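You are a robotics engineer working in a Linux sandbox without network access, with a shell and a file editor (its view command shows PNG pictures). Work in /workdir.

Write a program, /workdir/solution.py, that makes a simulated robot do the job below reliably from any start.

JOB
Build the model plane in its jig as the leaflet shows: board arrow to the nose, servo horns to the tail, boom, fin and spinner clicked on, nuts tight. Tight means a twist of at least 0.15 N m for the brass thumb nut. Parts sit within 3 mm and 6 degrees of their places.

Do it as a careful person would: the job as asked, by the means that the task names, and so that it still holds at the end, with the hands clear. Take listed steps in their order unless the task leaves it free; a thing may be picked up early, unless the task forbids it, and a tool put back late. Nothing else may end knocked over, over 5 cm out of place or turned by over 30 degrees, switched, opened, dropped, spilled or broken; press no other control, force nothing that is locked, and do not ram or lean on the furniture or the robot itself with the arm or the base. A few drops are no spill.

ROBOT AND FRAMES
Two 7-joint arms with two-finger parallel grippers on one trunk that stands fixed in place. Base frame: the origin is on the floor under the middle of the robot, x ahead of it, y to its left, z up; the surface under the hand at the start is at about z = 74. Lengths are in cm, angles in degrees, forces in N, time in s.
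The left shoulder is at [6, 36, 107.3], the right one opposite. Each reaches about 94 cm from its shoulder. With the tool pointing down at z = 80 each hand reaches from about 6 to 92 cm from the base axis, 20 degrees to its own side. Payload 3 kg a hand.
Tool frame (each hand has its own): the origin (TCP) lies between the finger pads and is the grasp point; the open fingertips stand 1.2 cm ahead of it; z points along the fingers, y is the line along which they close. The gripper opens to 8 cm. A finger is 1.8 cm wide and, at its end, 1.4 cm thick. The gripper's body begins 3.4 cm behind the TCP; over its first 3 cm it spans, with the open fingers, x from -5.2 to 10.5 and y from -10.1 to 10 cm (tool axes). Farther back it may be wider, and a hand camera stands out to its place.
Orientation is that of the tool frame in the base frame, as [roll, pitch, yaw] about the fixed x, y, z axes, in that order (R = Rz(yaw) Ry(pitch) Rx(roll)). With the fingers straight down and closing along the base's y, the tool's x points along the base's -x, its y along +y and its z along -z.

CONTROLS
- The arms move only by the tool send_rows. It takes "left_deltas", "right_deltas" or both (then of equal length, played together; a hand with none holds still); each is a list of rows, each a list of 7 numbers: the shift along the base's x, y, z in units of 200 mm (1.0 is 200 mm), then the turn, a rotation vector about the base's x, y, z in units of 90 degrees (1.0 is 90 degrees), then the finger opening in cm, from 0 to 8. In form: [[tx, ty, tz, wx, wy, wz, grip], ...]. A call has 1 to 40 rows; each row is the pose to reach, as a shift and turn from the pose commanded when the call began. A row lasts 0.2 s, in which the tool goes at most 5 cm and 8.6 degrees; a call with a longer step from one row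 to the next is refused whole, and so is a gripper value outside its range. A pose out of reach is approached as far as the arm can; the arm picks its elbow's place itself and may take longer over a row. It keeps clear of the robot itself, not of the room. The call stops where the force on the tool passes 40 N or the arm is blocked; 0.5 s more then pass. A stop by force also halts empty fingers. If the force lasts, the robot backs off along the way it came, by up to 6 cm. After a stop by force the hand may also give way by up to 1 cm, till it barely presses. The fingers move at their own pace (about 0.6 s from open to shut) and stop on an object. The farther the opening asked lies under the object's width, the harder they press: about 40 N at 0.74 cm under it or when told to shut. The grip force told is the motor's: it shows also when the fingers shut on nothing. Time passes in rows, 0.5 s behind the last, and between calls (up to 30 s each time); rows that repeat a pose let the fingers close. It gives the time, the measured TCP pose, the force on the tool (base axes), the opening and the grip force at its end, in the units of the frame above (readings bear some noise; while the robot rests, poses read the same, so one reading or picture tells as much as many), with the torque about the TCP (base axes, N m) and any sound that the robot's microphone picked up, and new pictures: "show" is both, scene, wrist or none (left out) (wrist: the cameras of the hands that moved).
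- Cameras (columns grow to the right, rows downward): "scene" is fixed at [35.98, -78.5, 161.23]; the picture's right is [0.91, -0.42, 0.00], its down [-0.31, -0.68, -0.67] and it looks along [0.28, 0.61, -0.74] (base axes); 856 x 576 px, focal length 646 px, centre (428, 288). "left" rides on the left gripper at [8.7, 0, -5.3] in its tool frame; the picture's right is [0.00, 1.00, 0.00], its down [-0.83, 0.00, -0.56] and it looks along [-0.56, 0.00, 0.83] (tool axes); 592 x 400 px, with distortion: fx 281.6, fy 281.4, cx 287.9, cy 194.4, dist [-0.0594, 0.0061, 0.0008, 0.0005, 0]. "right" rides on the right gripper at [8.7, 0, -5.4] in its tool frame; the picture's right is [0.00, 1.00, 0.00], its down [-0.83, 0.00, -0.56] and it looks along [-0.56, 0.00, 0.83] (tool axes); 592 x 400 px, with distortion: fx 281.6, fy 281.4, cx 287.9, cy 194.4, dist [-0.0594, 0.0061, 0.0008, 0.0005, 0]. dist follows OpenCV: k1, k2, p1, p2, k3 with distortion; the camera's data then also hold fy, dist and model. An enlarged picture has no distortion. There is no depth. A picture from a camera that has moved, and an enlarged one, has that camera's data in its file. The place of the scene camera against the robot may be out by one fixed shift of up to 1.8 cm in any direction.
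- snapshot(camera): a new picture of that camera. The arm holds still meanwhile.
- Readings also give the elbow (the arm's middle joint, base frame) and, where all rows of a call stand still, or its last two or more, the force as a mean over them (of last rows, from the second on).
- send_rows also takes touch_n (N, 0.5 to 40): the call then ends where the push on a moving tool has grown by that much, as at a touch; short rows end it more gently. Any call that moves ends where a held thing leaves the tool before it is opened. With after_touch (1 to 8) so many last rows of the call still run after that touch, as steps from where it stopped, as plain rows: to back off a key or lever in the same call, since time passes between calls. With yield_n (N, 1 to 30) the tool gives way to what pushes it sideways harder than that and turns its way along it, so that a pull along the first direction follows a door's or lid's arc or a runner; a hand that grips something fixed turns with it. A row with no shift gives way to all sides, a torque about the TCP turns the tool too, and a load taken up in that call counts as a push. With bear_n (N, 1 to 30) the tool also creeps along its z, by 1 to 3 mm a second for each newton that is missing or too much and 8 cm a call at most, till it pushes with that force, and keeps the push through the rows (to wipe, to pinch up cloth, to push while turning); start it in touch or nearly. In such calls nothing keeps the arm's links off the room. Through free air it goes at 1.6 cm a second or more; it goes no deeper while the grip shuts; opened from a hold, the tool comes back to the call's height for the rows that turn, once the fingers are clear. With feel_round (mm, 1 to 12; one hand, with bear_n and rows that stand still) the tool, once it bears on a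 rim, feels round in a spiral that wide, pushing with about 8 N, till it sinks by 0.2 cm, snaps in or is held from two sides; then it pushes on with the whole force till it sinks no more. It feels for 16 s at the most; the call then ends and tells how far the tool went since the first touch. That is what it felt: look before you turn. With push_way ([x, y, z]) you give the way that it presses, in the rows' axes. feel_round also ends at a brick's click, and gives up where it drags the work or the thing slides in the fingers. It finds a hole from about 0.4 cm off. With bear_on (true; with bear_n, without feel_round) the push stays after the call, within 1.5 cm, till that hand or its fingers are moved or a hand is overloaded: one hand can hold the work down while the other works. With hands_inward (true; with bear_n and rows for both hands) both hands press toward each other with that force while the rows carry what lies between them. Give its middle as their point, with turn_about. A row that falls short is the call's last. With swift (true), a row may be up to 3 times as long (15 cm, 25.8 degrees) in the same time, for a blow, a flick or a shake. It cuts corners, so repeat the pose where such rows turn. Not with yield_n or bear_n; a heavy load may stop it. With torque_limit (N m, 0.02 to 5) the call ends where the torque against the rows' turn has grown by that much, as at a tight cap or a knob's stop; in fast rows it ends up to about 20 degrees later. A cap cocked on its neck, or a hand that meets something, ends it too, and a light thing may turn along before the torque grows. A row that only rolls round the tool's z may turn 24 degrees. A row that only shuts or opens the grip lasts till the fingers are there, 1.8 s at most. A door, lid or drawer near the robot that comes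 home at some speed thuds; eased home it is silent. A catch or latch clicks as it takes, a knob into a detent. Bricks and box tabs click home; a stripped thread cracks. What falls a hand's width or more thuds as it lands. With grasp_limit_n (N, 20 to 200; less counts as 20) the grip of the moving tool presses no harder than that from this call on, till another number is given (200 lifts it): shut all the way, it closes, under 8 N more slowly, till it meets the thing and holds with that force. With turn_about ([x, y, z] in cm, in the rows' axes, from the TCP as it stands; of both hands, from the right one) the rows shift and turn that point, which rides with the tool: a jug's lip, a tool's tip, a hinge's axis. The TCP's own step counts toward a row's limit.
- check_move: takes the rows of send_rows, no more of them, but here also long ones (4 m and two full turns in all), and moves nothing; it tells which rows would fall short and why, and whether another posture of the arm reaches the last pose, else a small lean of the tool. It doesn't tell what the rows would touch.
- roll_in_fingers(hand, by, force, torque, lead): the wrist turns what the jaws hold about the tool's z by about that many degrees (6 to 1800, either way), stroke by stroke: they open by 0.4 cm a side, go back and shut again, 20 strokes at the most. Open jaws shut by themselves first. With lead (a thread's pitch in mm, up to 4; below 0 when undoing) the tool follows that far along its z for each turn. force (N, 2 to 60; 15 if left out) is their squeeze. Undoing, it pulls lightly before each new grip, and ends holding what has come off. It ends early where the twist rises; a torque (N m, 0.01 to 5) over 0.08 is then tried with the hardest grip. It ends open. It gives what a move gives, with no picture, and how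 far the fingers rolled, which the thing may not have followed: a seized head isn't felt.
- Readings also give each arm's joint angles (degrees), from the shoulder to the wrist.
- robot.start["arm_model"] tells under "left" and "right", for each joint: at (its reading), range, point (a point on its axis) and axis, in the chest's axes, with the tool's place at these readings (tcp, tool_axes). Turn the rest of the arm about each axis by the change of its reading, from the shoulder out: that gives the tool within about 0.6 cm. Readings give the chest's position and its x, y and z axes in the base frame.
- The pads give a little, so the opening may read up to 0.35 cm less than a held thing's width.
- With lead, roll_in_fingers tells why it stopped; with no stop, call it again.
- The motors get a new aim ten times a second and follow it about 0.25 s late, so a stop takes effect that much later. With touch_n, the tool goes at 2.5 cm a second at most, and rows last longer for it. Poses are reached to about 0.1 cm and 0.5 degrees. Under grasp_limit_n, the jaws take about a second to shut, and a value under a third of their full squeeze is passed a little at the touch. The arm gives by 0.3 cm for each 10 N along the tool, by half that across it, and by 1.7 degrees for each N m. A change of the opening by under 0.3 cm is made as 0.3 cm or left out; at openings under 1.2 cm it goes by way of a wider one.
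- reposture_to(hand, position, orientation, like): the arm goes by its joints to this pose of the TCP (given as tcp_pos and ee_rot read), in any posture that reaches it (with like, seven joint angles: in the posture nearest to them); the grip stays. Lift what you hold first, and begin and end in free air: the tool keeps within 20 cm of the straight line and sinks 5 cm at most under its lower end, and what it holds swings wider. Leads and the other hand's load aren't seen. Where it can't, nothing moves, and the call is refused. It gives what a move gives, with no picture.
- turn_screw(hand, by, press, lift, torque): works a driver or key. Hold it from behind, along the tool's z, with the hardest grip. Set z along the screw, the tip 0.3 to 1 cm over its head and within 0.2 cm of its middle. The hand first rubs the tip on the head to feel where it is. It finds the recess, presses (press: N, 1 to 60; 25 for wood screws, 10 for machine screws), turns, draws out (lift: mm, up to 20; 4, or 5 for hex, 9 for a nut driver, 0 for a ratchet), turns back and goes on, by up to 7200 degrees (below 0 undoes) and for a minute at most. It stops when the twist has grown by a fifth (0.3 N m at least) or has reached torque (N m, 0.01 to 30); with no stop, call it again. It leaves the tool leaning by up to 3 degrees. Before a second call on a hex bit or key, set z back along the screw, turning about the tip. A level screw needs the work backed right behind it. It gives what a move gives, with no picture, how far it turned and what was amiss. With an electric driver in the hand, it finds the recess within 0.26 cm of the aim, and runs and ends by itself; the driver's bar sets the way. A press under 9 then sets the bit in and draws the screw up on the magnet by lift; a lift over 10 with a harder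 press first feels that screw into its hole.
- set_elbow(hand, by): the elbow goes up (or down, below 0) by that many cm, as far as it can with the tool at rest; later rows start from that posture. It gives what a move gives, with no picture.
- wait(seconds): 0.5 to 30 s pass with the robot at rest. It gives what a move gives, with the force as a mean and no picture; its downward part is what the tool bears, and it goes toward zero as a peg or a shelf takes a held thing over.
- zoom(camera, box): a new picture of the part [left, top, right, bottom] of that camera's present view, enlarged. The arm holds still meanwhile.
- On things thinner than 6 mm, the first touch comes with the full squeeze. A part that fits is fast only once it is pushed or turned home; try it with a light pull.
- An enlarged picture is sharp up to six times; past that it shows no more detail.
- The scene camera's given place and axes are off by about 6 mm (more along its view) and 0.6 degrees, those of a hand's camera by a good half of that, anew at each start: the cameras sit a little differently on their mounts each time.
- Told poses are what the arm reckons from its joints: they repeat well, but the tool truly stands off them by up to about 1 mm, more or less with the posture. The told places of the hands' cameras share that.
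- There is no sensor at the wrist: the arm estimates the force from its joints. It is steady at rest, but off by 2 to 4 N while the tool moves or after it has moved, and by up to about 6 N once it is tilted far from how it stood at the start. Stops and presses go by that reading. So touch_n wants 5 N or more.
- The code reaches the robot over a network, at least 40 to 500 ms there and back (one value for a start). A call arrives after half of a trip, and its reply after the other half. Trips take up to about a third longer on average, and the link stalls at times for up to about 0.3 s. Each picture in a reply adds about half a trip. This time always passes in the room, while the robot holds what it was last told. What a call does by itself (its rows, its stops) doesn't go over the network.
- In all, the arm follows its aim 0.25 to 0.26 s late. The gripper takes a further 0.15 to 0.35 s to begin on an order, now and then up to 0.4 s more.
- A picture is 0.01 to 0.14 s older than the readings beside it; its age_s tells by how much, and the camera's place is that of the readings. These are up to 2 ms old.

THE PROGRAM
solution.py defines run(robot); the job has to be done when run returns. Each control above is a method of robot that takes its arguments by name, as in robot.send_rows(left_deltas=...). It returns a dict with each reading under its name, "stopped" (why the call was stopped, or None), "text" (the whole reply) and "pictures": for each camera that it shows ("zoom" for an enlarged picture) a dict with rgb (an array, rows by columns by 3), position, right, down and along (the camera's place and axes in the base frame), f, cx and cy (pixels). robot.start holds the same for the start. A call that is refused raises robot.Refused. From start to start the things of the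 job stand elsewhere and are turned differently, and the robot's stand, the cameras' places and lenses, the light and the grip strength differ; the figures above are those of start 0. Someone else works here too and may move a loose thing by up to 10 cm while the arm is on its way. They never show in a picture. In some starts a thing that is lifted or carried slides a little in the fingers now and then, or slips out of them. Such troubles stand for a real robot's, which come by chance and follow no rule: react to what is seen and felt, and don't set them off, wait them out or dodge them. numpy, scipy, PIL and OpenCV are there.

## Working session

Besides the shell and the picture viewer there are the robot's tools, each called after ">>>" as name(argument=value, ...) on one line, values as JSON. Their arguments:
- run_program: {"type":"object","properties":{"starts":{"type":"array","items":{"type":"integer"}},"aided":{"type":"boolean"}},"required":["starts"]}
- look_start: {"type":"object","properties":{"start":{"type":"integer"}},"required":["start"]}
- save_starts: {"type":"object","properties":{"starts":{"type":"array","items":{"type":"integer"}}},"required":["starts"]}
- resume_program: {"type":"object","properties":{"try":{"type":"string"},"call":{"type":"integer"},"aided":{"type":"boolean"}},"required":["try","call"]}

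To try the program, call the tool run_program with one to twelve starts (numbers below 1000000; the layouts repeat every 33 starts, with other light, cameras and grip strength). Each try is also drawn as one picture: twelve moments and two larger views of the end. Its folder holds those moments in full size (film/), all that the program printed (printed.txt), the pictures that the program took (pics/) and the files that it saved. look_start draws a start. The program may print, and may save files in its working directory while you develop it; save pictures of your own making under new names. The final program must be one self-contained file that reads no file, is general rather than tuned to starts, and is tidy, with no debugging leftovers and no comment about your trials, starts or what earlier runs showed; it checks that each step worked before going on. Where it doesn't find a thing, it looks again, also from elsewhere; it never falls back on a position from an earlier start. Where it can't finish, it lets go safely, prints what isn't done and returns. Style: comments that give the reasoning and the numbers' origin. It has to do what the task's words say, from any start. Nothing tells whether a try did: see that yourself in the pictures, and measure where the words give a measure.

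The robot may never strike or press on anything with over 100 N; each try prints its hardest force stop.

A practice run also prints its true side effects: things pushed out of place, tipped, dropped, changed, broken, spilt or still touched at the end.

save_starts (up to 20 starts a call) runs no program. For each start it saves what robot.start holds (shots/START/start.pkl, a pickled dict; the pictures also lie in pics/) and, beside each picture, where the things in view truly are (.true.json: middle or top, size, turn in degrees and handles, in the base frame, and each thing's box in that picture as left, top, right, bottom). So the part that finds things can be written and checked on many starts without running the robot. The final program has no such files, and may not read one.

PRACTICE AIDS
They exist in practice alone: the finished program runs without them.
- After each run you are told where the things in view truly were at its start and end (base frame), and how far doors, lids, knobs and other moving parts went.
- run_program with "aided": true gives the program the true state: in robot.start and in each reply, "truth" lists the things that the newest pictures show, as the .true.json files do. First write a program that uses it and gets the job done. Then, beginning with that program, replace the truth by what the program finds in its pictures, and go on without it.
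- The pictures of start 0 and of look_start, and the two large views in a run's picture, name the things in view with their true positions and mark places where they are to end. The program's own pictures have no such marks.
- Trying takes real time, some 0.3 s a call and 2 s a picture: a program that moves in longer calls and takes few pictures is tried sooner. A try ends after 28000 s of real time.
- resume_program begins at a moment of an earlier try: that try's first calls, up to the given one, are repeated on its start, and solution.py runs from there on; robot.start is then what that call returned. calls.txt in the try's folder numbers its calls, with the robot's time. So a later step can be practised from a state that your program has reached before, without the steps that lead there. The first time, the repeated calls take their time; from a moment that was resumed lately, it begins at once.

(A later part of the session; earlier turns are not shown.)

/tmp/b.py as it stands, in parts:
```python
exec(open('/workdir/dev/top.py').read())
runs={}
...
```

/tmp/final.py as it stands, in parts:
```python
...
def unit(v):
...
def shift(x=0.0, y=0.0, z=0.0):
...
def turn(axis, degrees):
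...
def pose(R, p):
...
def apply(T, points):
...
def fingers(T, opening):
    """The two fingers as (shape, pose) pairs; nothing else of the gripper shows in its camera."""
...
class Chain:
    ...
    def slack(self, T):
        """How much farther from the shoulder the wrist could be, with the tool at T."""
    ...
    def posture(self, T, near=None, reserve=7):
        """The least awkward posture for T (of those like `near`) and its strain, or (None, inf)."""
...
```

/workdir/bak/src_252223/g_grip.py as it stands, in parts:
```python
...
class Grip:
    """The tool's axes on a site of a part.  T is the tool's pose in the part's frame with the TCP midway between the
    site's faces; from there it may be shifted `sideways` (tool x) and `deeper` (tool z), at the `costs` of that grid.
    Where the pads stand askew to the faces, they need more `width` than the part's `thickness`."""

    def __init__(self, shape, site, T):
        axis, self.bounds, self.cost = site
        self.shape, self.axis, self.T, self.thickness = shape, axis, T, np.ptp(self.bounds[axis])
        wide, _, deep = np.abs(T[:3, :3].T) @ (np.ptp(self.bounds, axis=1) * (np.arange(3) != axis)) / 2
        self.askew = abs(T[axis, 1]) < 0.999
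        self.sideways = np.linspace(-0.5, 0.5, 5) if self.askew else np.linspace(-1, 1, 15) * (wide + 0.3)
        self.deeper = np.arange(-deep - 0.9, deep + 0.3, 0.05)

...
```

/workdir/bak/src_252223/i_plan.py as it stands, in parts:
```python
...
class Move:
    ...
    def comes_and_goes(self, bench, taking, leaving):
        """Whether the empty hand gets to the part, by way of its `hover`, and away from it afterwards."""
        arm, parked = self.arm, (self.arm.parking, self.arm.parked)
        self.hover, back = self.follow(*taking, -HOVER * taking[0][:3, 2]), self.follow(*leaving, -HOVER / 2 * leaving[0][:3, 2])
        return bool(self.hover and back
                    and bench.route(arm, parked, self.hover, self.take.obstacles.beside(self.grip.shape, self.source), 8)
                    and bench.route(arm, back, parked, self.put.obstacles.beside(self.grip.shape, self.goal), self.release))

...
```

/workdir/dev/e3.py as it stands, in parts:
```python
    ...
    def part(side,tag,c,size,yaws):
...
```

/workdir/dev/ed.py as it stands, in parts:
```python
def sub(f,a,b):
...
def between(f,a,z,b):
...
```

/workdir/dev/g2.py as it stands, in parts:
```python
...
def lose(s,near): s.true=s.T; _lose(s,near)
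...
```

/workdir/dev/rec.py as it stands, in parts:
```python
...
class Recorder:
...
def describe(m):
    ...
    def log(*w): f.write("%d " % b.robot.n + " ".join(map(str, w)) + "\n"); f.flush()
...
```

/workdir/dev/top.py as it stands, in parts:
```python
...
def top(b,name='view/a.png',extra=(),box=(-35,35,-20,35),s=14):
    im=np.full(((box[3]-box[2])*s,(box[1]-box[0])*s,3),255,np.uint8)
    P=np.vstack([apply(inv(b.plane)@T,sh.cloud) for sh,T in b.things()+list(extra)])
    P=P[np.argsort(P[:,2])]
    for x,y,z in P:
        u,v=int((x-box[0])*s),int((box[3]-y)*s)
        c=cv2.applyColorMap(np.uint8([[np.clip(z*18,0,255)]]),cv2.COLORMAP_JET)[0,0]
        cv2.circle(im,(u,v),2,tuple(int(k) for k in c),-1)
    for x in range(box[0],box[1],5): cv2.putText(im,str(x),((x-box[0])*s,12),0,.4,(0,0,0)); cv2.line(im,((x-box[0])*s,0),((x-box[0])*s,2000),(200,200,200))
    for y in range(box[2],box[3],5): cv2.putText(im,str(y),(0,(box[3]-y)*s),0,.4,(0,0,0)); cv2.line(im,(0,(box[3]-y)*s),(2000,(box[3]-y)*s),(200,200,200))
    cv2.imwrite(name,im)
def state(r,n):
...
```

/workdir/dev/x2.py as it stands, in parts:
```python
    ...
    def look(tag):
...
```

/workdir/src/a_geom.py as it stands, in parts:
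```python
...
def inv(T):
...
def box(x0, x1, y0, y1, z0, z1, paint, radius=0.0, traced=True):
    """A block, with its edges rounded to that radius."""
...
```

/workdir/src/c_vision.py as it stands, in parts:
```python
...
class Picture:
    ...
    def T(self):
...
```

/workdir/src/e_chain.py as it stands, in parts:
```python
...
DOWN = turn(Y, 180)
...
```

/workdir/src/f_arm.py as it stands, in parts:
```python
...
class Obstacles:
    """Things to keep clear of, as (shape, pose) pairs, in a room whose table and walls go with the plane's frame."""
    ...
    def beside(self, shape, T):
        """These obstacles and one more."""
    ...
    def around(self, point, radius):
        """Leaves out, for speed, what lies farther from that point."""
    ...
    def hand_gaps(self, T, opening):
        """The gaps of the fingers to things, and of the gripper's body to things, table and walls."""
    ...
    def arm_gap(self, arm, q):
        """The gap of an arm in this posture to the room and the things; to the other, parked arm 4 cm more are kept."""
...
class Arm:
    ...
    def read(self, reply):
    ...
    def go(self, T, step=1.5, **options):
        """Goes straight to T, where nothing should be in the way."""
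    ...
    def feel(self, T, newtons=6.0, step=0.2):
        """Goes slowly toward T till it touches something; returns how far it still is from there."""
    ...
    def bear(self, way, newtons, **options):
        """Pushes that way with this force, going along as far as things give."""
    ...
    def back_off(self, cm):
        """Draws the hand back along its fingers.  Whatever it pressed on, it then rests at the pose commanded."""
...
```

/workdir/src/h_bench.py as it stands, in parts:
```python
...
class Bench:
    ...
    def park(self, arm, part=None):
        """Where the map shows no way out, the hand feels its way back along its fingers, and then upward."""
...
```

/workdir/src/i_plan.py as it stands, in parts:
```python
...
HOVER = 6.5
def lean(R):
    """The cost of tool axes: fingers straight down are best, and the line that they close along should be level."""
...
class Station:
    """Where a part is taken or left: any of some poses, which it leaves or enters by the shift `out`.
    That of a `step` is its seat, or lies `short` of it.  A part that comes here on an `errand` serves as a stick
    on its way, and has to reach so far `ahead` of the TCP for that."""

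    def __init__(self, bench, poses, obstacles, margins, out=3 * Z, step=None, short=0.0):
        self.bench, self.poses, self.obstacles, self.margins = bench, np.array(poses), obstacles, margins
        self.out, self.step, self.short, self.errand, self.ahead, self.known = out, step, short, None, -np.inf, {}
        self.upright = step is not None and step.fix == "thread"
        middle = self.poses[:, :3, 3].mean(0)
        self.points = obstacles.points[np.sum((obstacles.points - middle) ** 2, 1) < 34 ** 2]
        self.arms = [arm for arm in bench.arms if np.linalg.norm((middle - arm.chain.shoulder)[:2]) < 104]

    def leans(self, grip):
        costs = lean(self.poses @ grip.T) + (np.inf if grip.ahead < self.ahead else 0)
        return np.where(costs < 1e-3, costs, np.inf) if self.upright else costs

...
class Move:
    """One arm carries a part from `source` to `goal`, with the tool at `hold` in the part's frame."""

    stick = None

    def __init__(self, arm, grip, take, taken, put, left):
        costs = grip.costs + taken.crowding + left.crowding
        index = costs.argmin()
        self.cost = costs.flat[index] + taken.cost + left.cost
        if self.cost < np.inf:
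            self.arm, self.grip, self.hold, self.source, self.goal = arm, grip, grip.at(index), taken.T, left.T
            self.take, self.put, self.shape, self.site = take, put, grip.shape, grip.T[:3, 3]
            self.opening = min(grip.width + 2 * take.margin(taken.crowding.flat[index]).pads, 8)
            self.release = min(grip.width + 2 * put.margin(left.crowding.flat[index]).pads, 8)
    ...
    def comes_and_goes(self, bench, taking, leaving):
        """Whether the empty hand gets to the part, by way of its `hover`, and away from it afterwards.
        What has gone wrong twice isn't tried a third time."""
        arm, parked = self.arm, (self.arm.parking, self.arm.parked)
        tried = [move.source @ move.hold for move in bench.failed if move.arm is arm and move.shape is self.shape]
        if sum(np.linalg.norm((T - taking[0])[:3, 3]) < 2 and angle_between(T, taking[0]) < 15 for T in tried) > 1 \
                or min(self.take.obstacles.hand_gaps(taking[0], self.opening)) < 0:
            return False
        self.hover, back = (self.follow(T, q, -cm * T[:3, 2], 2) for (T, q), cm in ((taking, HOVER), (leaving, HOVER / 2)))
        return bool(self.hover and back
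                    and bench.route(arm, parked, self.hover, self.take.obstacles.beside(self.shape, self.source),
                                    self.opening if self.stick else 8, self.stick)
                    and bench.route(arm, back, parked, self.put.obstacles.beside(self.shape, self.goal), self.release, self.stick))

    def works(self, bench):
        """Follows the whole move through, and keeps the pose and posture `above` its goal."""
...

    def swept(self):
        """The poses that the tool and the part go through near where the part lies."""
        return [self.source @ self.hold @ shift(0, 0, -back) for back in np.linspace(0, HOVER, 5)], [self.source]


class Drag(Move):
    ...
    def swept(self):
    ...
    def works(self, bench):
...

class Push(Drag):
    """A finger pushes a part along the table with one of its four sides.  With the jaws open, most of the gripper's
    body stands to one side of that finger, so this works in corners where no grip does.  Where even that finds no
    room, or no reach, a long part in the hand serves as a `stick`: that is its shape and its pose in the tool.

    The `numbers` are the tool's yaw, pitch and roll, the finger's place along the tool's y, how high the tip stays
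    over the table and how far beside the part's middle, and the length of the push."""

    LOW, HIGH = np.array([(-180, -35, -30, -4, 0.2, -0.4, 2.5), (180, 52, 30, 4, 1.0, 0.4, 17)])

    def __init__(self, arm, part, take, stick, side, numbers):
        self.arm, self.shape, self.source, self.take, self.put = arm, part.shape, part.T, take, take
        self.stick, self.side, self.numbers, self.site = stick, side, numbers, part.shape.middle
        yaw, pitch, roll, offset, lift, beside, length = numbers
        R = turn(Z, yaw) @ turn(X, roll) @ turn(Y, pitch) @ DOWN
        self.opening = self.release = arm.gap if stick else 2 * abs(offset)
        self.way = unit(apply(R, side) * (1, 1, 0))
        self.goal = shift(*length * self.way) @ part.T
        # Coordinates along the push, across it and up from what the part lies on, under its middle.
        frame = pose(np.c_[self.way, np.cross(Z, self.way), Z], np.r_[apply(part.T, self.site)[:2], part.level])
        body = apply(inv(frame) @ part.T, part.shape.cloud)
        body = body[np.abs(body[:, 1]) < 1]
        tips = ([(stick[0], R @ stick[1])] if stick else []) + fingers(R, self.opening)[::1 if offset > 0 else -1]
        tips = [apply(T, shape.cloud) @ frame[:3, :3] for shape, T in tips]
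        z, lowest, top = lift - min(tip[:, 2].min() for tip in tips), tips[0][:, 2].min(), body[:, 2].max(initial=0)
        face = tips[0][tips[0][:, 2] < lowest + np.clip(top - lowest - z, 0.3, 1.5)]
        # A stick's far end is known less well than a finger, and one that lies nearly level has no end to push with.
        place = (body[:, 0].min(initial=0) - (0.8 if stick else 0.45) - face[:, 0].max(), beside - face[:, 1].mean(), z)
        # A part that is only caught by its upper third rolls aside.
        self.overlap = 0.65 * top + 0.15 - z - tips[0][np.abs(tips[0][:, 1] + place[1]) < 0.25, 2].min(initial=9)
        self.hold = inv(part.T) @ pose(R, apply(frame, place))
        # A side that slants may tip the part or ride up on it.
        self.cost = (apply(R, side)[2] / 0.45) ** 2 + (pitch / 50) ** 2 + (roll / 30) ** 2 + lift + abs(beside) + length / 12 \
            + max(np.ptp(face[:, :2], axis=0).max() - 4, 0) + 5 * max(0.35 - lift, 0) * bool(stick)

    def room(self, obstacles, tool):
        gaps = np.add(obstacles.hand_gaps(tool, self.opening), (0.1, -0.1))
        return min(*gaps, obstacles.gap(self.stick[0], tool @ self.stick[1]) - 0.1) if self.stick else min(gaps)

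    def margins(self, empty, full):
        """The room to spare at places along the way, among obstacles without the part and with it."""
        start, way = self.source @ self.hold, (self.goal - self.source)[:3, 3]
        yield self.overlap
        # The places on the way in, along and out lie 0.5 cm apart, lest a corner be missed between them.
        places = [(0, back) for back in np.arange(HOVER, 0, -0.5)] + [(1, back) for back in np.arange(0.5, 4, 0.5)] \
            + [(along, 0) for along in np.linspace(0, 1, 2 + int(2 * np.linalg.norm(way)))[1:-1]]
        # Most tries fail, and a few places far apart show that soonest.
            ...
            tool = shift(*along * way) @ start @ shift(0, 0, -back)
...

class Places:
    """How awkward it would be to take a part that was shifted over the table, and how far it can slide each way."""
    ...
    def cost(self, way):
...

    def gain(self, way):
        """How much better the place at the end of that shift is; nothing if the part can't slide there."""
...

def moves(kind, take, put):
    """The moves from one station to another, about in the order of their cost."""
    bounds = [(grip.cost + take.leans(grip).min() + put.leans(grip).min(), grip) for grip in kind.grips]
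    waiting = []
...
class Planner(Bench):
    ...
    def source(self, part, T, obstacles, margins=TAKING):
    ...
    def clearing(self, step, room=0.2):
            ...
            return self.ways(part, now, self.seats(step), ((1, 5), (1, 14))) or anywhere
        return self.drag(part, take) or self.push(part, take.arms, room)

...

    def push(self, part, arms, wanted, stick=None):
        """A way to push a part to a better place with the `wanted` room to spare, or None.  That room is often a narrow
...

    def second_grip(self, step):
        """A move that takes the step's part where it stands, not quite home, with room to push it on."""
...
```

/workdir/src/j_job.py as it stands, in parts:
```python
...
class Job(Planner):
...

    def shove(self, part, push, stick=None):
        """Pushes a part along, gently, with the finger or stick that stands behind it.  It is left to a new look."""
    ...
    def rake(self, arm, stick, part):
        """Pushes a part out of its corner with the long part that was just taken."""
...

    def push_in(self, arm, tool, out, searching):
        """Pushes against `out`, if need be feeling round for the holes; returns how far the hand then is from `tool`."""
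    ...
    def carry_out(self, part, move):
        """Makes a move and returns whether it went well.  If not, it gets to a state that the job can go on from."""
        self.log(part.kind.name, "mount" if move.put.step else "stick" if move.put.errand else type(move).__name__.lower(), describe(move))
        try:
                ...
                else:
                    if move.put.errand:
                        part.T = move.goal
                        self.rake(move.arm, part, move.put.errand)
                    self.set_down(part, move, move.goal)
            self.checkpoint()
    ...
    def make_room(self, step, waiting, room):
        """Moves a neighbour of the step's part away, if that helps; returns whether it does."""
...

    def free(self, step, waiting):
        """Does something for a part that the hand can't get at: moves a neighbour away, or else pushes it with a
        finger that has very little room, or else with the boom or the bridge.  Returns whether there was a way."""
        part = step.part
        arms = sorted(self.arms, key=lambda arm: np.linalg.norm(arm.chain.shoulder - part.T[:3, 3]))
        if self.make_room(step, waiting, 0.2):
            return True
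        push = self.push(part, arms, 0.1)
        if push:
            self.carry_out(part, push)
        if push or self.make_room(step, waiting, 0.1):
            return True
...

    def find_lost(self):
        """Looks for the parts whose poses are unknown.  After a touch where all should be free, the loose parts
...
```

View /workdir/view/a.png

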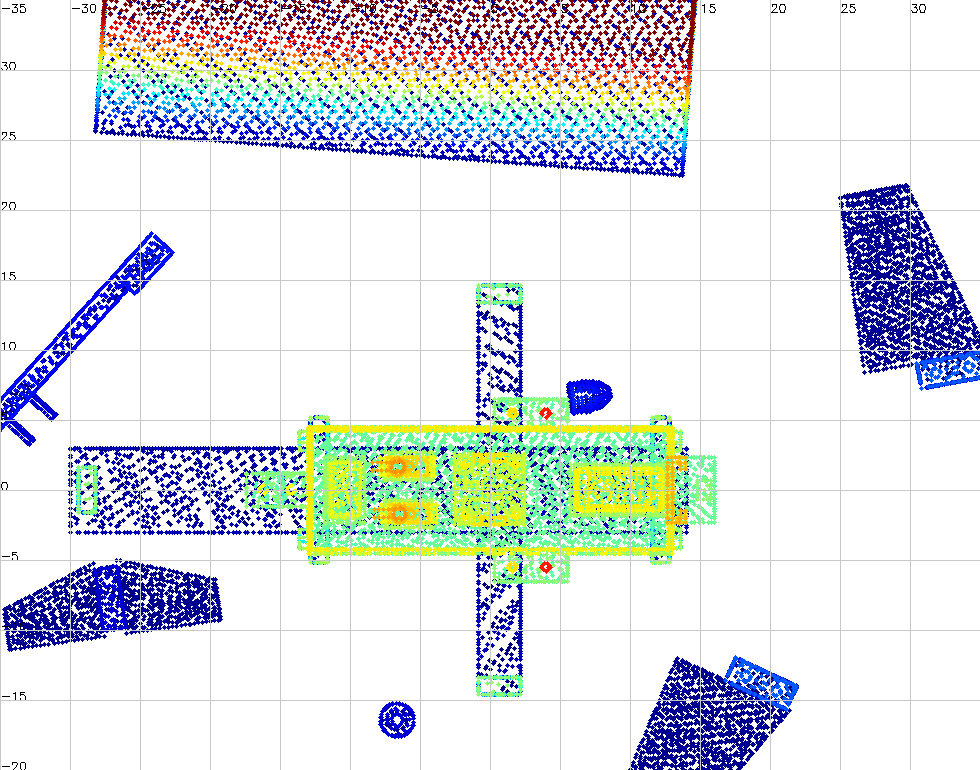

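```bash
cd /workdir && cat /tmp/bash_jobs.1000/6c03966002c3/stdout; ps aux --sort=-%cpu | head -4; free -m
```

```text
USER       PID %CPU %MEM    VSZ   RSS TTY      STAT START   TIME COMMAND
root     11895  0.7  0.0      0     0 ?        I    05:59   1:40 [kdamond.0]
               total        used        free      shared  buff/cache   available
Mem:            3984         449        3541          13         235        3534
Swap:              0           0           0
```

```bash
cd /workdir && kill -- -$(cat /tmp/bash_jobs.1000/6c03966002c3/pid); python - <<'E'
s=open('dev/top.py').read()
a=s.index("    for x,y,z in P:"); z=s.index("    for x in range(box[0]")
s=s[:a]+"""    u,v=((P[:,0]-box[0])*s).astype(int),((box[3]-P[:,1])*s).astype(int); c=cv2.applyColorMap(np.uint8(np.clip(P[:,2]*18,0,255))[None],cv2.COLORMAP_JET)[0]
    k=(u>=0)&(v>=0)&(u<im.shape[1]-1)&(v<im.shape[0]-1)
    for i,j in ((0,0),(0,1),(1,0),(1,1)): im[v[k]+i,u[k]+j]=c[k]
"""+s[z:]
open('dev/top.py','w').write(s)
E
timeout 300 python -u /tmp/b.py
```

```text
0 62,-8 boom(-20.2,6.0)d0.1 board(8.5,9.5)d1.4 servo(-16.6,-5.4)d1.1 spinne(15.8,-6.3)d1.9
1 62,2 boom(-33.4,0.2)d0.6 bridge(-10.2,8.3)d1.1
2 62,-4 tailpl(-11.5,7.2)d0.0 spacer(-32.8,2.9)d2.2
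3 67,-3 red-ti(19.5,14.4)d2.3 spacer(16.1,-5.6)d2.2 spinne(7.3,9.9)d2.3
4 62,2 boom(-21.6,9.1)d2.3 propel(-33.1,-5.2)d2.4 spacer(-1.3,16.3)d1.3 spinne(16.3,7.4)d2.5
5 67,-4 tailpl(-27.1,-8.1)d2.0 boom(-29.5,11.0)d2.4 propel(-8.7,12.6)d1.2 thumb (6.6,-7.1)d0.0 spinne(7.1,6.7)d0.2
6 62,2 red-ti(14.3,12.2)d0.9 bridge(-8.1,12.7)d1.9 thumb (3.5,11.7)d0.1 spinne(5.6,-12.7)d2.3
7 62,2 thumb (18.2,-1.1)d1.0
8 62,2 boom(-12.9,9.5)d0.4 bridge(-0.6,18.3)d2.1 motor(7.6,7.3)d0.0
9 67,-8 green-(17.7,-12.0)d1.5 motor(6.1,-11.1)d1.6 spacer(-33.0,1.3)d2.3
10 62,2 batter(-13.6,-8.6)d1.5 spacer(-7.9,-6.4)d1.3 servo(-20.8,4.8)d0.0 spinne(-5.7,6.9)d0.8
11 62,-9 receiv(-13.1,-8.9)d2.4
12 62,11 fin(12.1,8.9)d0.3 boom(-11.6,7.9)d0.7 servo(-7.3,-7.7)d1.0
13 67,1 boom(6.8,14.5)d2.1 motor(-4.3,10.5)d1.3 spacer(8.3,-6.7)d1.6
14 62,1 boom(-12.4,7.5)d1.3 thumb (-31.1,6.0)d2.0 servo(-25.5,-5.5)d0.4
15 62,-13 spacer(-20.1,-5.3)d1.7
16 62,-3 red-ti(16.9,10.4)d2.2 bridge(-10.4,13.7)d1.9
17 67,-3 boom(-40.0,2.6)d0.9 bridge(8.7,14.6)d2.0 spacer(-7.0,-5.9)d0.7
18 62,-8 spinne(4.0,-10.1)d0.2
19 62,-14 boom(-6.6,-13.7)d0.3 bridge(-5.6,14.1)d1.8
20 62,-4 boom(-6.7,17.8)d2.3 thumb (7.6,-8.0)d1.3 spacer(-8.4,7.2)d2.1
21 67,-4 red-ti(12.9,15.2)d2.0 boom(-29.2,6.4)d2.4
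22 67,-3 red-ti(13.1,12.2)d0.6 receiv(-7.4,-7.8)d1.2
```

View /workdir/view/a.png

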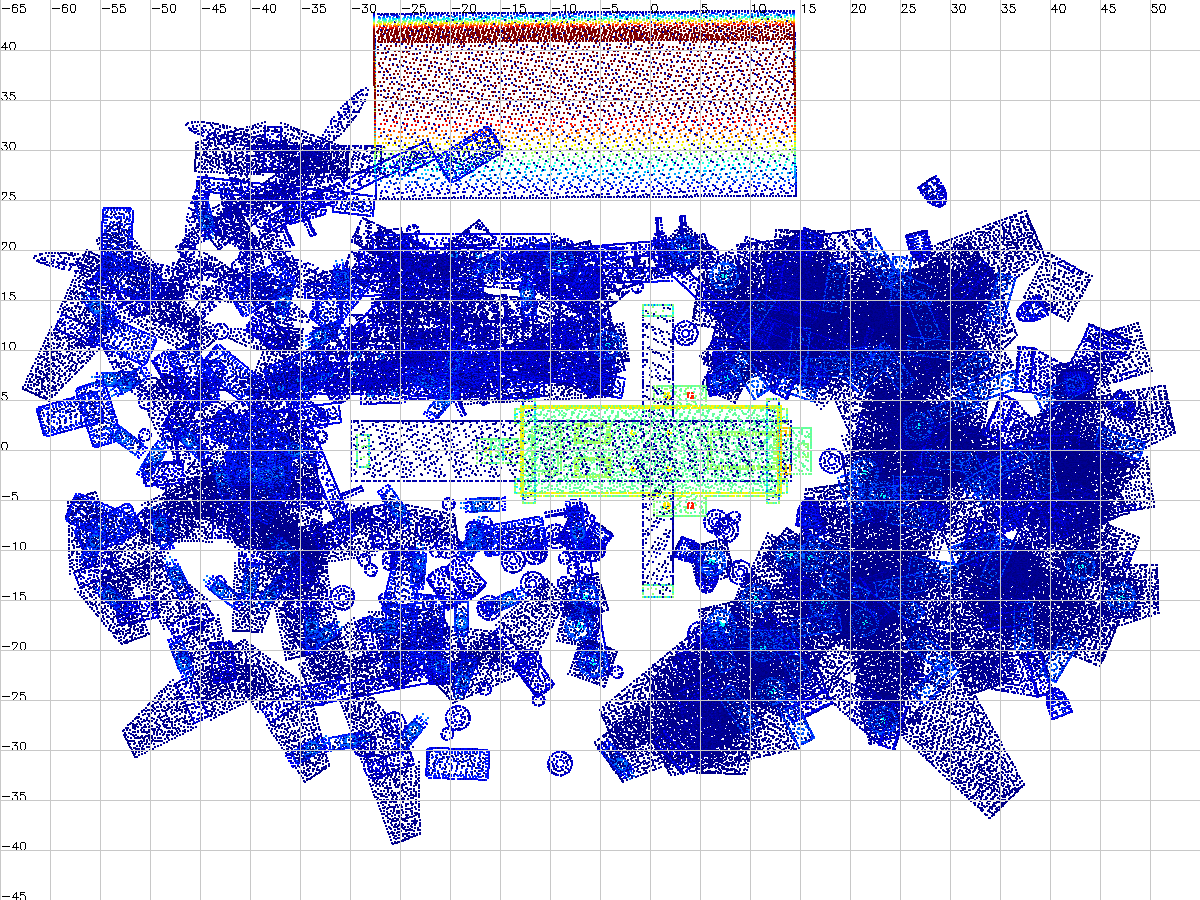

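```bash
cd /workdir && cp -r src bak/c14 && grep -c "stick" runs/*/log.txt | grep -v ":0" | head; grep -n "ahead\b" src/g_grip.py src/d_kinds.py | head; sed -n 56,108p src/g_grip.py; grep -n "stick\|errand" src/*.py dev/*.py | grep -v "^src/i_plan\|^src/j_job" | cut -c1-200; grep -n "def describe" -A4 dev/rec.py
```

```text
runs/033_start71/log.txt:6
runs/036_start102/log.txt:9
runs/036_start103/log.txt:2
runs/036_start106/log.txt:5
runs/036_start87/log.txt:3
runs/036_start99/log.txt:2
runs/044_start170/log.txt:3
src/g_grip.py:8:    """How far ahead along z a shape reaches over each point of the xy plane, when it is grown by a margin."""
src/g_grip.py:18:            ahead, behind = meets[..., rise > 0].min(2), meets[..., rise < 0].max(2)
src/g_grip.py:19:            self.z = np.where(ahead > behind, np.maximum(self.z, ahead), self.z)
src/g_grip.py:59:    The part reaches `ahead` of the TCP by that much."""
src/g_grip.py:65:        self.askew, self.ahead = abs(T[axis, 1]) < 0.999, apply(inv(T), shape.points)[:, 2].max()
src/g_grip.py:83:        # The pad is 1.8 cm square and ends 1.2 cm ahead of the TCP; its outer mm isn't counted on.
    """The tool's axes on a site of a part.  T is the tool's pose in the part's frame with the TCP midway between the
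    site's faces; from there it may be shifted `sideways` (tool x) and `deeper` (tool z), at the `costs` of that grid.
    Where the pads stand askew to the faces, they need more `width` than the part's `thickness`.
    The part reaches `ahead` of the TCP by that much."""

    def __init__(self, shape, site, T):
        axis, self.bounds, self.cost = site
        self.shape, self.axis, self.T, self.thickness = shape, axis, T, np.ptp(self.bounds[axis])
        wide, _, deep = np.abs(T[:3, :3].T) @ (np.ptp(self.bounds, axis=1) * (np.arange(3) != axis)) / 2
        self.askew, self.ahead = abs(T[axis, 1]) < 0.999, apply(inv(T), shape.points)[:, 2].max()
        self.sideways = np.linspace(-0.5, 0.5, 5) if self.askew else np.linspace(-1, 1, 15) * (wide + 0.3)
        self.deeper = np.arange(-deep - 0.9, deep + 0.3, 0.05)

    @cached_property
    def faces(self):
        """Points a mm apart on each of the two faces, in the tool's frame."""
        spans = [np.linspace(a, b, 2 + int((b - a) / 0.1) if b > a else 1) for a, b in self.bounds]
        return apply(inv(self.T), [np.stack(np.meshgrid(*spans[:self.axis], face, *spans[self.axis + 1:]), -1).reshape(-1, 3)
                                   for face in self.bounds[self.axis]])

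    @cached_property
    def width(self):
        return 2 * np.abs(self.faces[np.abs(self.faces[..., 0]) < 1.05 + self.sideways[-1], 1]).max(initial=self.thickness / 2)

    @cached_property
    def costs(self):
        sizes = np.delete(np.ptp(self.bounds, axis=1), self.axis)
        # The pad is 1.8 cm square and ends 1.2 cm ahead of the TCP; its outer mm isn't counted on.
        covered = np.min([(np.abs(x - self.sideways[:, None]) < 0.78).astype(float) @ (np.abs(z[:, None] - self.deeper - 0.3) < 0.8)
                          for x, _, z in self.faces.transpose(0, 2, 1)], 0)
        share = covered / self.faces.shape[1] / np.prod(np.minimum(1.6 / np.maximum(sizes, 1e-3), 1))
        costs = 3 * (1 - np.minimum(share, 1)) ** 2 + 0.25 * np.abs(self.sideways)[:, None] + 0.1 * np.abs(self.deeper + 0.3)
        free = OWN.travel(apply(inv(self.T), self.shape.cloud), self.width, self.sideways, self.deeper[-1], -OWN.tips - 0.04)
        return np.where((share > 0.28) & (self.deeper < free[:, None]) & (self.width < 7.4), self.cost + costs, np.inf)

    def at(self, index):
        i, j = np.unravel_index(index, self.costs.shape)
        return self.T @ shift(self.sideways[i], 0, self.deeper[j])

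    def crowding(self, T, points, table, margins):
        """Over the grid of shifts: the cost of the widest margin that fits, when the part has the pose T."""
        tool, costs = T @ self.T, np.full(self.costs.shape, np.inf)
        height = tool[2, 3] - table + tool[2, 0] * self.sideways[:, None] + tool[2, 2] * self.deeper
        local = None
        for margin in reversed(margins):
            tips = (FINGER.points + (0, self.width / 2 + margin.pads, 0)) * np.array([[(1, 1, 1)], [(1, -1, 1)]])
            lowest = min((tips @ tool[2, :3]).min() - min(margin.tips, 0.17), (PALM.points @ tool[2, :3]).min() - margin.body)
            fits = (height + lowest > 0) & np.isfinite(self.costs)
            if not fits.any():
                break
            local = (points - tool[:3, 3].astype(np.float32)) @ tool[:3, :3].astype(np.float32) if local is None else local
            costs[fits & (self.deeper < margin.travel(local, self.width, self.sideways, self.deeper[-1])[:, None])] = margin.cost
        return costs
dev/g2.py:45:        if 'TROUBLE' in line or 'blocked' in line or any(k in line for k in ('drag','push','stick','rake')) or t>25 or ' c' in line and float(line.split(' c')[1].split()[0])>5: s.notes.ap
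dev/k12.py:11:            what=[x for x in txt[:k] if re.match(r'\d+ \S.*? (mount|move|push|drag|stick) ',x)][-1]
dev/p1.py:5:    stick=None
dev/p1.py:9:        stick=(BOOM.shape, turn(Y,-50)@turn(X,180)@turn(Z,0)@shift(13.6,0,-1.2)); 
dev/p1.py:10:    t=time.time(); pl=Places(b,part); t1=time.time(); p=b.push(part,b.arms,.2,stick)
dev/p4.py:4:    m=b.stick_move(boom,arm,part); print(describe(m), m.grip.ahead); arm.gap=m.grip.width
39:def describe(m):
40-    t=lambda T:'%+.0f'%(np.degrees(np.arccos(np.clip(-T[2,2],-1,1)))*(1 if T[2,0]>=0 else -1))
41-    if isinstance(m,Push): return f"{m.arm.side[0]} c{m.cost:.1f} {m.side.astype(int)} {m.numbers.round(1)}"
42-    return f"{m.arm.side[0]} c{m.cost:.1f} w{m.grip.width:.1f}+{m.opening-m.grip.width:.1f}/{m.release-m.grip.width:.1f} {t(m.source@m.hold)}>{t(m.goal@m.hold)} h{m.hold[:3,3]}"+(' short' if m.put.short else '')+(f" by {(m.goal-m.source)[:2,3]}" if isinstance(m,Drag) else '')
43-def state_of(b):
```

```bash
cd /workdir && grep -H " stick " runs/*/log.txt | cut -c1-150 | head -30; for r in 036_start102 036_start106 036_start99; do echo $r; grep -A7 " stick " runs/$r/log.txt | grep -v "sight\|hold\|merit" | cut -c1-140 | head -12; tail -2 runs/$r/printed.txt; done
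```

```text
runs/033_start71/log.txt:411 boom stick r c0.7 w2.0+1.2/0.7 -30>-30 h[0.38 0.   1.66]
runs/033_start71/log.txt:416 boom stick r c0.7 w2.0+1.2/0.7 -30>-30 h[0.38 0.   1.66]
runs/033_start71/log.txt:435 boom stick l c3.4 w2.0+1.2/0.7 +30>+30 h[-13.74   0.     1.67]
runs/033_start71/log.txt:440 boom stick l c3.4 w2.0+1.2/0.7 +30>+30 h[-13.74   0.     1.67]
runs/033_start71/log.txt:442 boom stick l c3.4 w2.0+1.2/0.7 +30>+30 h[-13.74   0.     1.67]
runs/033_start71/log.txt:442 boom stick l c3.4 w2.0+1.2/0.7 +30>+30 h[-13.74   0.     1.67]
runs/036_start102/log.txt:145 boom stick l c0.8 w2.0+1.2/0.7 -30>-30 h[-0.03  0.    1.67]
runs/036_start102/log.txt:167 boom stick r c0.8 w2.0+1.2/0.7 -30>-30 h[-0.01  0.    1.71]
runs/036_start102/log.txt:262 boom stick r c1.0 w2.0+1.2/0.7 -30>-30 h[-0.86  0.    1.69]
runs/036_start102/log.txt:372 boom stick r c3.7 w2.0+1.2/0.7 -30>-30 h[-13.74   0.     1.67]
runs/036_start102/log.txt:467 boom stick r c3.7 w2.0+1.2/0.7 -30>-30 h[-13.74   0.     1.67]
runs/036_start102/log.txt:471 boom stick r c3.7 w2.0+1.2/0.7 +30>+30 h[-13.74   0.     1.67]
runs/036_start102/log.txt:491 boom stick l c0.8 w2.0+1.2/0.7 +30>+30 h[0.38 0.   1.66]
runs/036_start102/log.txt:716 boom stick r c0.9 w2.0+1.2/0.7 +30>+30 h[0.38 0.   1.66]
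runs/036_start102/log.txt:737 boom stick l c0.9 w2.0+1.2/0.7 -30>-30 h[0.38 0.   1.66]
runs/036_start103/log.txt:349 boom stick l c3.8 w2.0+1.2/0.7 +30>+30 h[-15.43   0.     1.67]
runs/036_start103/log.txt:370 boom stick r c3.4 w2.0+1.2/0.7 +30>+30 h[-13.74   0.     1.67]
runs/036_start106/log.txt:457 boom stick r c3.6 w2.0+1.2/0.7 +30>+30 h[-13.74   0.     1.67]
runs/036_start106/log.txt:479 boom stick l c2.0 w2.0+1.2/0.7 +30>+30 h[0.38 0.   1.66]
runs/036_start106/log.txt:483 boom stick l c2.0 w2.0+1.2/0.7 +30>+30 h[0.38 0.   1.66]
runs/036_start106/log.txt:484 boom stick l c2.0 w2.0+1.2/0.7 -30>-30 h[0.38 0.   1.66]
runs/036_start106/log.txt:485 boom stick l c2.0 w2.0+1.2/0.7 -30>-30 h[0.38 0.   1.66]
runs/036_start87/log.txt:80 boom stick l c3.4 w2.0+1.2/0.7 -30>-30 h[-13.74   0.     1.67]
runs/036_start87/log.txt:120 boom stick r c3.5 w2.0+1.2/0.7 +30>+30 h[-13.74   0.     1.67]
runs/036_start87/log.txt:136 boom stick r c3.4 w2.0+1.2/0.7 +30>+30 h[-13.74   0.     1.67]
runs/036_start99/log.txt:341 boom stick r c0.7 w2.0+1.2/0.7 -30>-30 h[0.38 0.   1.66]
runs/036_start99/log.txt:363 boom stick l c0.8 w2.0+1.2/0.7 -30>-30 h[0.38 0.   1.66]
runs/044_start170/log.txt:407 boom stick r c0.8 w2.0+1.2/0.7 -30>-30 h[0.41 0.   1.71]
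runs/044_start170/log.txt:417 boom stick r c0.7 w2.0+1.2/0.7 -30>-30 h[0.38 0.   1.66]
runs/044_start170/log.txt:455 boom stick l c0.9 w2.0+1.2/0.7 -30>-30 h[0.38 0.   1.66]
036_start102
145 boom stick l c0.8 w2.0+1.2/0.7 -30>-30 h[-0.03  0.    1.67]
156   shut gap 1.98 of 2.00 41.9
160   pushes []
165   down 0.05389122278144565
167 boom stick r c0.8 w2.0+1.2/0.7 -30>-30 h[-0.01  0.    1.71]
178   shut gap 1.98 of 2.00 42.2
182   pushes []
188   down 0.04595655703059728
--
262 boom stick r c1.0 w2.0+1.2/0.7 -30>-30 h[-0.86  0.    1.69]
272   shut gap 1.98 of 2.00 42.2
274   TROUBLE stopped (right hand): the held thing left the tool; the commanded pose is now the measured one
The plane is built.
2656 calls, sim 5898 s, real 8861 s
036_start106
457 boom stick r c3.6 w2.0+1.2/0.7 +30>+30 h[-13.74   0.     1.67]
468   shut gap 1.94 of 2.00 31.3
472   pushes []
477   down 0.04372251020301553
479 boom stick l c2.0 w2.0+1.2/0.7 +30>+30 h[0.38 0.   1.66]
483   TROUBLE the left arm refused reposture_to: it found no way there; nothing moved
483 boom stick l c2.0 w2.0+1.2/0.7 +30>+30 h[0.38 0.   1.66]
484   TROUBLE the left arm refused reposture_to: it found no way there; nothing moved
484 boom stick l c2.0 w2.0+1.2/0.7 -30>-30 h[0.38 0.   1.66]
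485   TROUBLE the left arm refused reposture_to: it found no way there; nothing moved
485 boom stick l c2.0 w2.0+1.2/0.7 -30>-30 h[0.38 0.   1.66]
485   TROUBLE the left arm refused reposture_to: it found no way there; nothing moved
The plane is built.
989 calls, sim 1720 s, real 1706 s
036_start99
341 boom stick r c0.7 w2.0+1.2/0.7 -30>-30 h[0.38 0.   1.66]
352   shut gap 1.98 of 2.00 37.7
356   pushes []
361   down 0.05228680171192039
363 boom stick l c0.8 w2.0+1.2/0.7 -30>-30 h[0.38 0.   1.66]
374   shut gap 1.98 of 2.00 37.9
378   pushes []
383   down 0.015164905978403689
The plane is built.
1021 calls, sim 1917 s, real 2244 s
```

```bash
cd /workdir && python - <<'E'
exec(open('/workdir/dev/ed.py').read())
import inspect; print(inspect.getsource(between) if False else open('/workdir/dev/ed.py').read())
E
```

```text
def sub(f,a,b):
    f='/workdir/src/'+f.replace('.py','')+'.py' if '/' not in f else f
    s=open(f).read(); assert s.count(a)==1,(f,s.count(a),a); open(f,'w').write(s.replace(a,b))
def between(f,a,z,b):
    "replace from the start of a up to (not including) z"
    f='/workdir/src/'+f.replace('.py','')+'.py' if '/' not in f else f
    s=open(f).read(); assert s.count(a)==1,(f,s.count(a),a); i=s.index(a); j=s.index(z,i+len(a)) if z else len(s); open(f,'w').write(s[:i]+b+s[j:])
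```

```bash
cd /workdir && python - <<'E'
exec(open('/workdir/dev/ed.py').read())
# the stick goes
sub('g_grip','''need more `width` than the part's `thickness`.
    The part reaches `ahead` of the TCP by that much."""''','''need more `width` than the part's `thickness`."""''')
sub('g_grip','self.askew, self.ahead = abs(T[axis, 1]) < 0.999, apply(inv(T), shape.points)[:, 2].max()','self.askew = abs(T[axis, 1]) < 0.999')
sub('i_plan','''or lies `short` of it.  A part that comes here on an `errand` serves as a stick
    on its way, and has to reach so far `ahead` of the TCP for that."""''','''or lies `short` of it."""''')
sub('i_plan','self.out, self.step, self.short, self.errand, self.ahead, self.known = out, step, short, None, -np.inf, {}','self.out, self.step, self.short, self.known = out, step, short, {}')
sub('i_plan','lean(self.poses @ grip.T) + (np.inf if grip.ahead < self.ahead else 0)','lean(self.poses @ grip.T)')
sub('i_plan','''    stick = None

''','')
sub('i_plan','''self.source),
                                    self.opening if self.stick else 8, self.stick)''','self.source), 8)')
sub('i_plan','self.release, self.stick))','self.release))')
between('i_plan','class Push(Drag):','    def swept(self):\n        way = (self.goal - self.source)[:3, 3]\n        poses','''class Push(Drag):
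    """A finger pushes a part along the table with one of its four sides.  With the jaws open, most of the gripper's
    body stands to one side of that finger, so this works in corners where no grip does.

    The `numbers` are the tool's yaw, pitch and roll, the finger's place along the tool's y, the length of the push,
    and how high the tip stays over the table and how far beside the part's middle.  Each has a range and a stride."""

    LOW, HIGH, STRIDE = np.array([(-180, 180, 150), (-35, 52, 90), (-30, 30, 60), (-4, 4, 16), (2.5, 17, 30),
                                  (0.2, 1.0, 1.6), (-0.4, 0.4, 2.4)]).T
    SINK = 0

    def __init__(self, arm, part, take, side, numbers):
        self.arm, self.shape, self.source, self.take, self.put = arm, part.shape, part.T, take, take
        self.side, self.numbers, self.site = side, numbers, part.shape.middle
        yaw, pitch, roll, offset, length, *more = numbers
        R = turn(Z, yaw) @ turn(X, roll) @ turn(Y, pitch) @ DOWN
        self.opening = self.release = 2 * abs(offset)
        self.cost = (pitch / 50) ** 2 + (roll / 30) ** 2 + length / 12
        tips = [apply(T, shape.cloud) for shape, T in fingers(R, self.opening)[::1 if offset > 0 else -1]]
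        self.hold = inv(part.T) @ pose(R, self.place(part, R, tips, *more))
        self.goal = shift(*length * self.way) @ part.T

    def place(self, part, R, tips, lift, beside):
        """Where the TCP starts.  This also settles the `way` that the part goes, the way `off` it at the end,
        and by how much the finger's `overlap` with the part is more than enough."""
        self.way = unit(apply(R, self.side) * (1, 1, 0))
        # Coordinates along the push, across it and up from what the part lies on, under its middle.
        frame = pose(np.c_[self.way, np.cross(Z, self.way), Z], np.r_[apply(part.T, self.site)[:2], part.level])
        body, tip = apply(inv(frame) @ part.T, part.shape.cloud), tips[0] @ frame[:3, :3]
        body = body[np.abs(body[:, 1]) < 1]
        z, lowest, top = lift - np.min(tips, (0, 1))[2], tip[:, 2].min(), body[:, 2].max(initial=0)
        face = tip[tip[:, 2] < lowest + np.clip(top - lowest - z, 0.3, 1.5)]
        x, y, self.off = body[:, 0].min(initial=0) - 0.45 - face[:, 0].max(), beside - face[:, 1].mean(), -0.4 * self.way
        # A part that is only caught by its upper third rolls aside, and a side that slants may tip it or ride up on it.
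        self.overlap = 0.65 * top + 0.15 - z - tip[np.abs(tip[:, 1] + y) < 0.25, 2].min(initial=9)
        self.cost += (apply(R, self.side)[2] / 0.45) ** 2 + lift + abs(beside)
        return apply(frame, (x, y, z))

    def margins(self, empty, full):
        """The room to spare at places along the way, among obstacles without the part and with it."""
        start, way = self.source @ self.hold, (self.goal - self.source)[:3, 3]
        yield self.overlap
        # The places on the way in, along and out lie 0.5 cm apart, lest a corner be missed between them.
        back = -start[:3, 2]
        along = [(s * way - self.SINK * Z, empty) for s in np.linspace(0, 1, 2 + int(2 * np.linalg.norm(way)))]
        places = [(cm * back, full) for cm in np.arange(HOVER, 0, -0.5)] + along[:-1] \\
            + [(way + cm * back, empty) for cm in np.arange(0.5, 4, 0.5)]
        # Most pushes don't fit, and a few places far apart show that soonest.
        for shifted, obstacles in itertools.chain([(0 * way, full), along[-1]], *(places[k::7] for k in (3, 0, 5, 1, 4, 2, 6))):
            yield self.arm.chain.slack(shift(*shifted) @ start) + 0.1
            yield min(np.add(obstacles.hand_gaps(shift(*shifted) @ start, self.opening), (0.1, -0.1)))
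        # Far out, the wrist comes down over the fuselage.
        for shifted, _ in (along[0], along[-1]):
            q = self.arm.chain.posture(shift(*shifted) @ start, reserve=2)[0]
            yield 0 if q is None else (empty.arm_gap(self.arm, q) + 1) / 4

''')
sub('i_plan','''class Places:''','''class Wipe(Push):
    """Where no finger gets behind a part, a fingertip bears on its top and draws it along.
    The last of the `numbers` is the angle from the `side` to that way."""

    LOW, HIGH, STRIDE = np.array([(-180, 180, 150), (-50, 55, 100), (-45, 45, 90), (-4, 4, 16), (2.5, 17, 30), (-50, 50, 150)]).T
    SINK = 0.7

    def place(self, part, R, tips, angle):
        self.way, self.off = apply(turn(Z, angle), self.side), self.SINK * Z
        body, middle = apply(part.T, part.shape.cloud), apply(part.T, self.site)
        top = body[np.linalg.norm((body - middle)[:, :2], axis=1) < 0.7, 2].max(initial=part.level)
        # The tip's end, an edge or a corner of it comes down on the part; the other finger has to stay off the table.
        lowest, other = np.min(tips, 1)[:, 2]
        self.overlap = top - part.level + other - lowest - 0.2
        return np.r_[(middle - tips[0][tips[0][:, 2] < lowest + 0.12].mean(0))[:2], top + self.SINK - lowest]


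class Places:''')
between('i_plan','    def push(self, part, arms, wanted, stick=None):','    def second_grip','''    def push(self, part, wanted, manner=Push):
        """A way to push a part to a better place with the `wanted` room to spare, or None.  That room is often a narrow
        one among the numbers: many guesses are strewn over their ranges, then the better ones are varied ever less."""
        places, random, count = Places(self, part), self.random, len(manner.LOW)
        take = self.source(part, part.T, self.obstacles(part))
        empty = Obstacles(self.plane, take.obstacles.things, 0.8).around(places.middle, 36)
        full = empty.beside(part.shape, part.T).around(places.middle, 24)

        def rated(arm, side, numbers, bar):
            push = manner(arm, part, take, side, numbers)
            way = (push.goal - push.source)[:3, 3]
            gain, least = places.gain(way), 0.6
            base = min(gain, 5) - push.cost - places.risk(way) if gain > 0.2 * places.here else -np.inf
            for margin in push.margins(empty, full) if base > -np.inf else ():
                least = min(least, margin)
                if base + 12 * least < bar:
                    break
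            return base + 12 * least, least, push

        guesses = []
        for arm, side in itertools.product(take.arms, (X, -X, Y, -Y)):
            guesses += heapq.nlargest(8, (rated(arm, side, random.uniform(manner.LOW, manner.HIGH), -25) for _ in range(1000)))
        for keep, step in ((48, 0.12), (28, 0.06), (16, 0.03), (12, 0.015)):
            guesses = heapq.nlargest(keep, (guess for guess in guesses if guess[0] > -np.inf))
            for k, _ in itertools.product(range(len(guesses)), range(90)):
                merit, _, push = guesses[k]
                varied = push.numbers + step * manner.STRIDE * random.normal(size=count) * (random.random(count) < 0.5)
                varied[1:] = np.clip(varied, manner.LOW, manner.HIGH)[1:]
                guesses[k] = max(guesses[k], rated(push.arm, push.side, varied, merit))
        self.log("  pushes", [(round(m, 1), round(l, 2)) for m, l, _ in sorted(guesses, reverse=True)[:5]])
        return next((push for _, least, push in sorted(guesses, reverse=True) if least > wanted and push.works(self)), None)

''')
sub('i_plan','self.push(part, take.arms, room)','self.push(part, room)')
between('i_plan','    def gain(self, way):','\n\ndef moves','''    def blocked(self, way, veer=0):
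        return np.linalg.norm(way) > self.free[round((np.degrees(np.arctan2(way[1], way[0])) + veer) / 5) % 72]

    def gain(self, way):
        """How much better the place at the end of that shift is; nothing if the part can't slide there."""
        return 0 if self.blocked(way) else self.here - self.cost(way)

    def risk(self, way):
        """A part that is pushed may veer by some 10 degrees: the cost of what it would then run into."""
        return 0.7 * sum(self.blocked(way, veer) for veer in (-10, -5, 5, 10))
''')
between('j_job','    def shove(self, part, push, stick=None):','    def push_in','''    def shove(self, part, push):
        """Moves a part along, gently, with the finger that stands behind it or over it.  It is left to a new look."""
        arm = push.arm
        if push.SINK:
            arm.feel(shift(0, 0, -push.SINK - 0.3) @ arm.aim)
            arm.bear(-Z, 5)
            self.log("  bears", arm.tool[:3, 3], arm.force)
        start = arm.aim
        arm.feel(push.goal @ inv(push.source) @ start, 12 if push.SINK else 8, 0.6)
        self.log("  pushed", arm.reply.get("stopped"), arm.force)
        part.T = arm.aim @ inv(start) @ part.T
        try:
            arm.go(shift(*push.off) @ arm.aim, 0.4)
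            arm.back_off(HOVER / 2)
            self.park(arm)
        finally:
            part.lose(apply(part.T, part.shape.middle))

''')
sub('j_job','''"mount" if move.put.step else "stick" if move.put.errand else type''','''"mount" if move.put.step else type''')
sub('j_job','''                    if move.put.errand:
                        part.T = move.goal
                        self.rake(move.arm, part, move.put.errand)
''','')
between('j_job','    def free(self, step, waiting):','    def find_lost','''    def free(self, step, waiting):
        """Does something for a part that the hand can't get at: moves a neighbour away, or else draws the part along
        under a fingertip or pushes it with very little room.  Returns whether there was a way."""
        if self.make_room(step, waiting, 0.2):
            return True
        push = self.push(step.part, 0.2, Wipe) or self.push(step.part, 0.1) or self.push(step.part, 0.1, Wipe)
        if push:
            self.carry_out(step.part, push)
        return bool(push) or self.make_room(step, waiting, 0.1)

''')
E
grep -n "force" dev/rec.py | head -5; sed -i "s/'drag','push','stick','rake'/'drag','push','wipe'/" dev/g2.py
cat > /tmp/b.py <<'E'
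exec(open('/workdir/dev/top.py').read())
import os
b=state('044_start170',[362,410][int(os.environ['K'])]); part=b.parts[-1]
t=time.time(); p=b.push(part,.2,Wipe); print(time.time()-t,p and (describe(p),apply(inv(b.plane),p.way+b.plane[:3,3])))
E
(K=0 python /tmp/b.py & K=1 python /tmp/b.py; wait)
```

```text
69:Arm.force = property(lambda a: np.array(a.reply.get(a.side + "_mean force", a.reply[a.side + "_contact_force"]), float))
63.2s   pushes [(np.float64(6.8), np.float64(0.49)), (np.float64(6.1), np.float64(0.33)), (np.float64(6.1), np.float64(0.26)), (np.float64(6.0), np.float64(0.22)), (np.float64(5.8), np.float64(0.24))]
63.582127809524536 ('r c2.3 [1 0 0] [176.3 -24.1 -40.4   4.    3.2 -48.1]', array([0.74, 0.67, 0.  ]))
71.4s   pushes [(np.float64(9.9), np.float64(0.59)), (np.float64(8.4), np.float64(0.55)), (np.float64(5.9), np.float64(0.15)), (np.float64(5.8), np.float64(0.31)), (np.float64(5.6), np.float64(0.12))]
71.80189538002014 ('r c1.4 [ 0 -1  0] [-43.9  50.1   8.2   4.    4.   33.9]', array([0.83, 0.56, 0.  ]))
```

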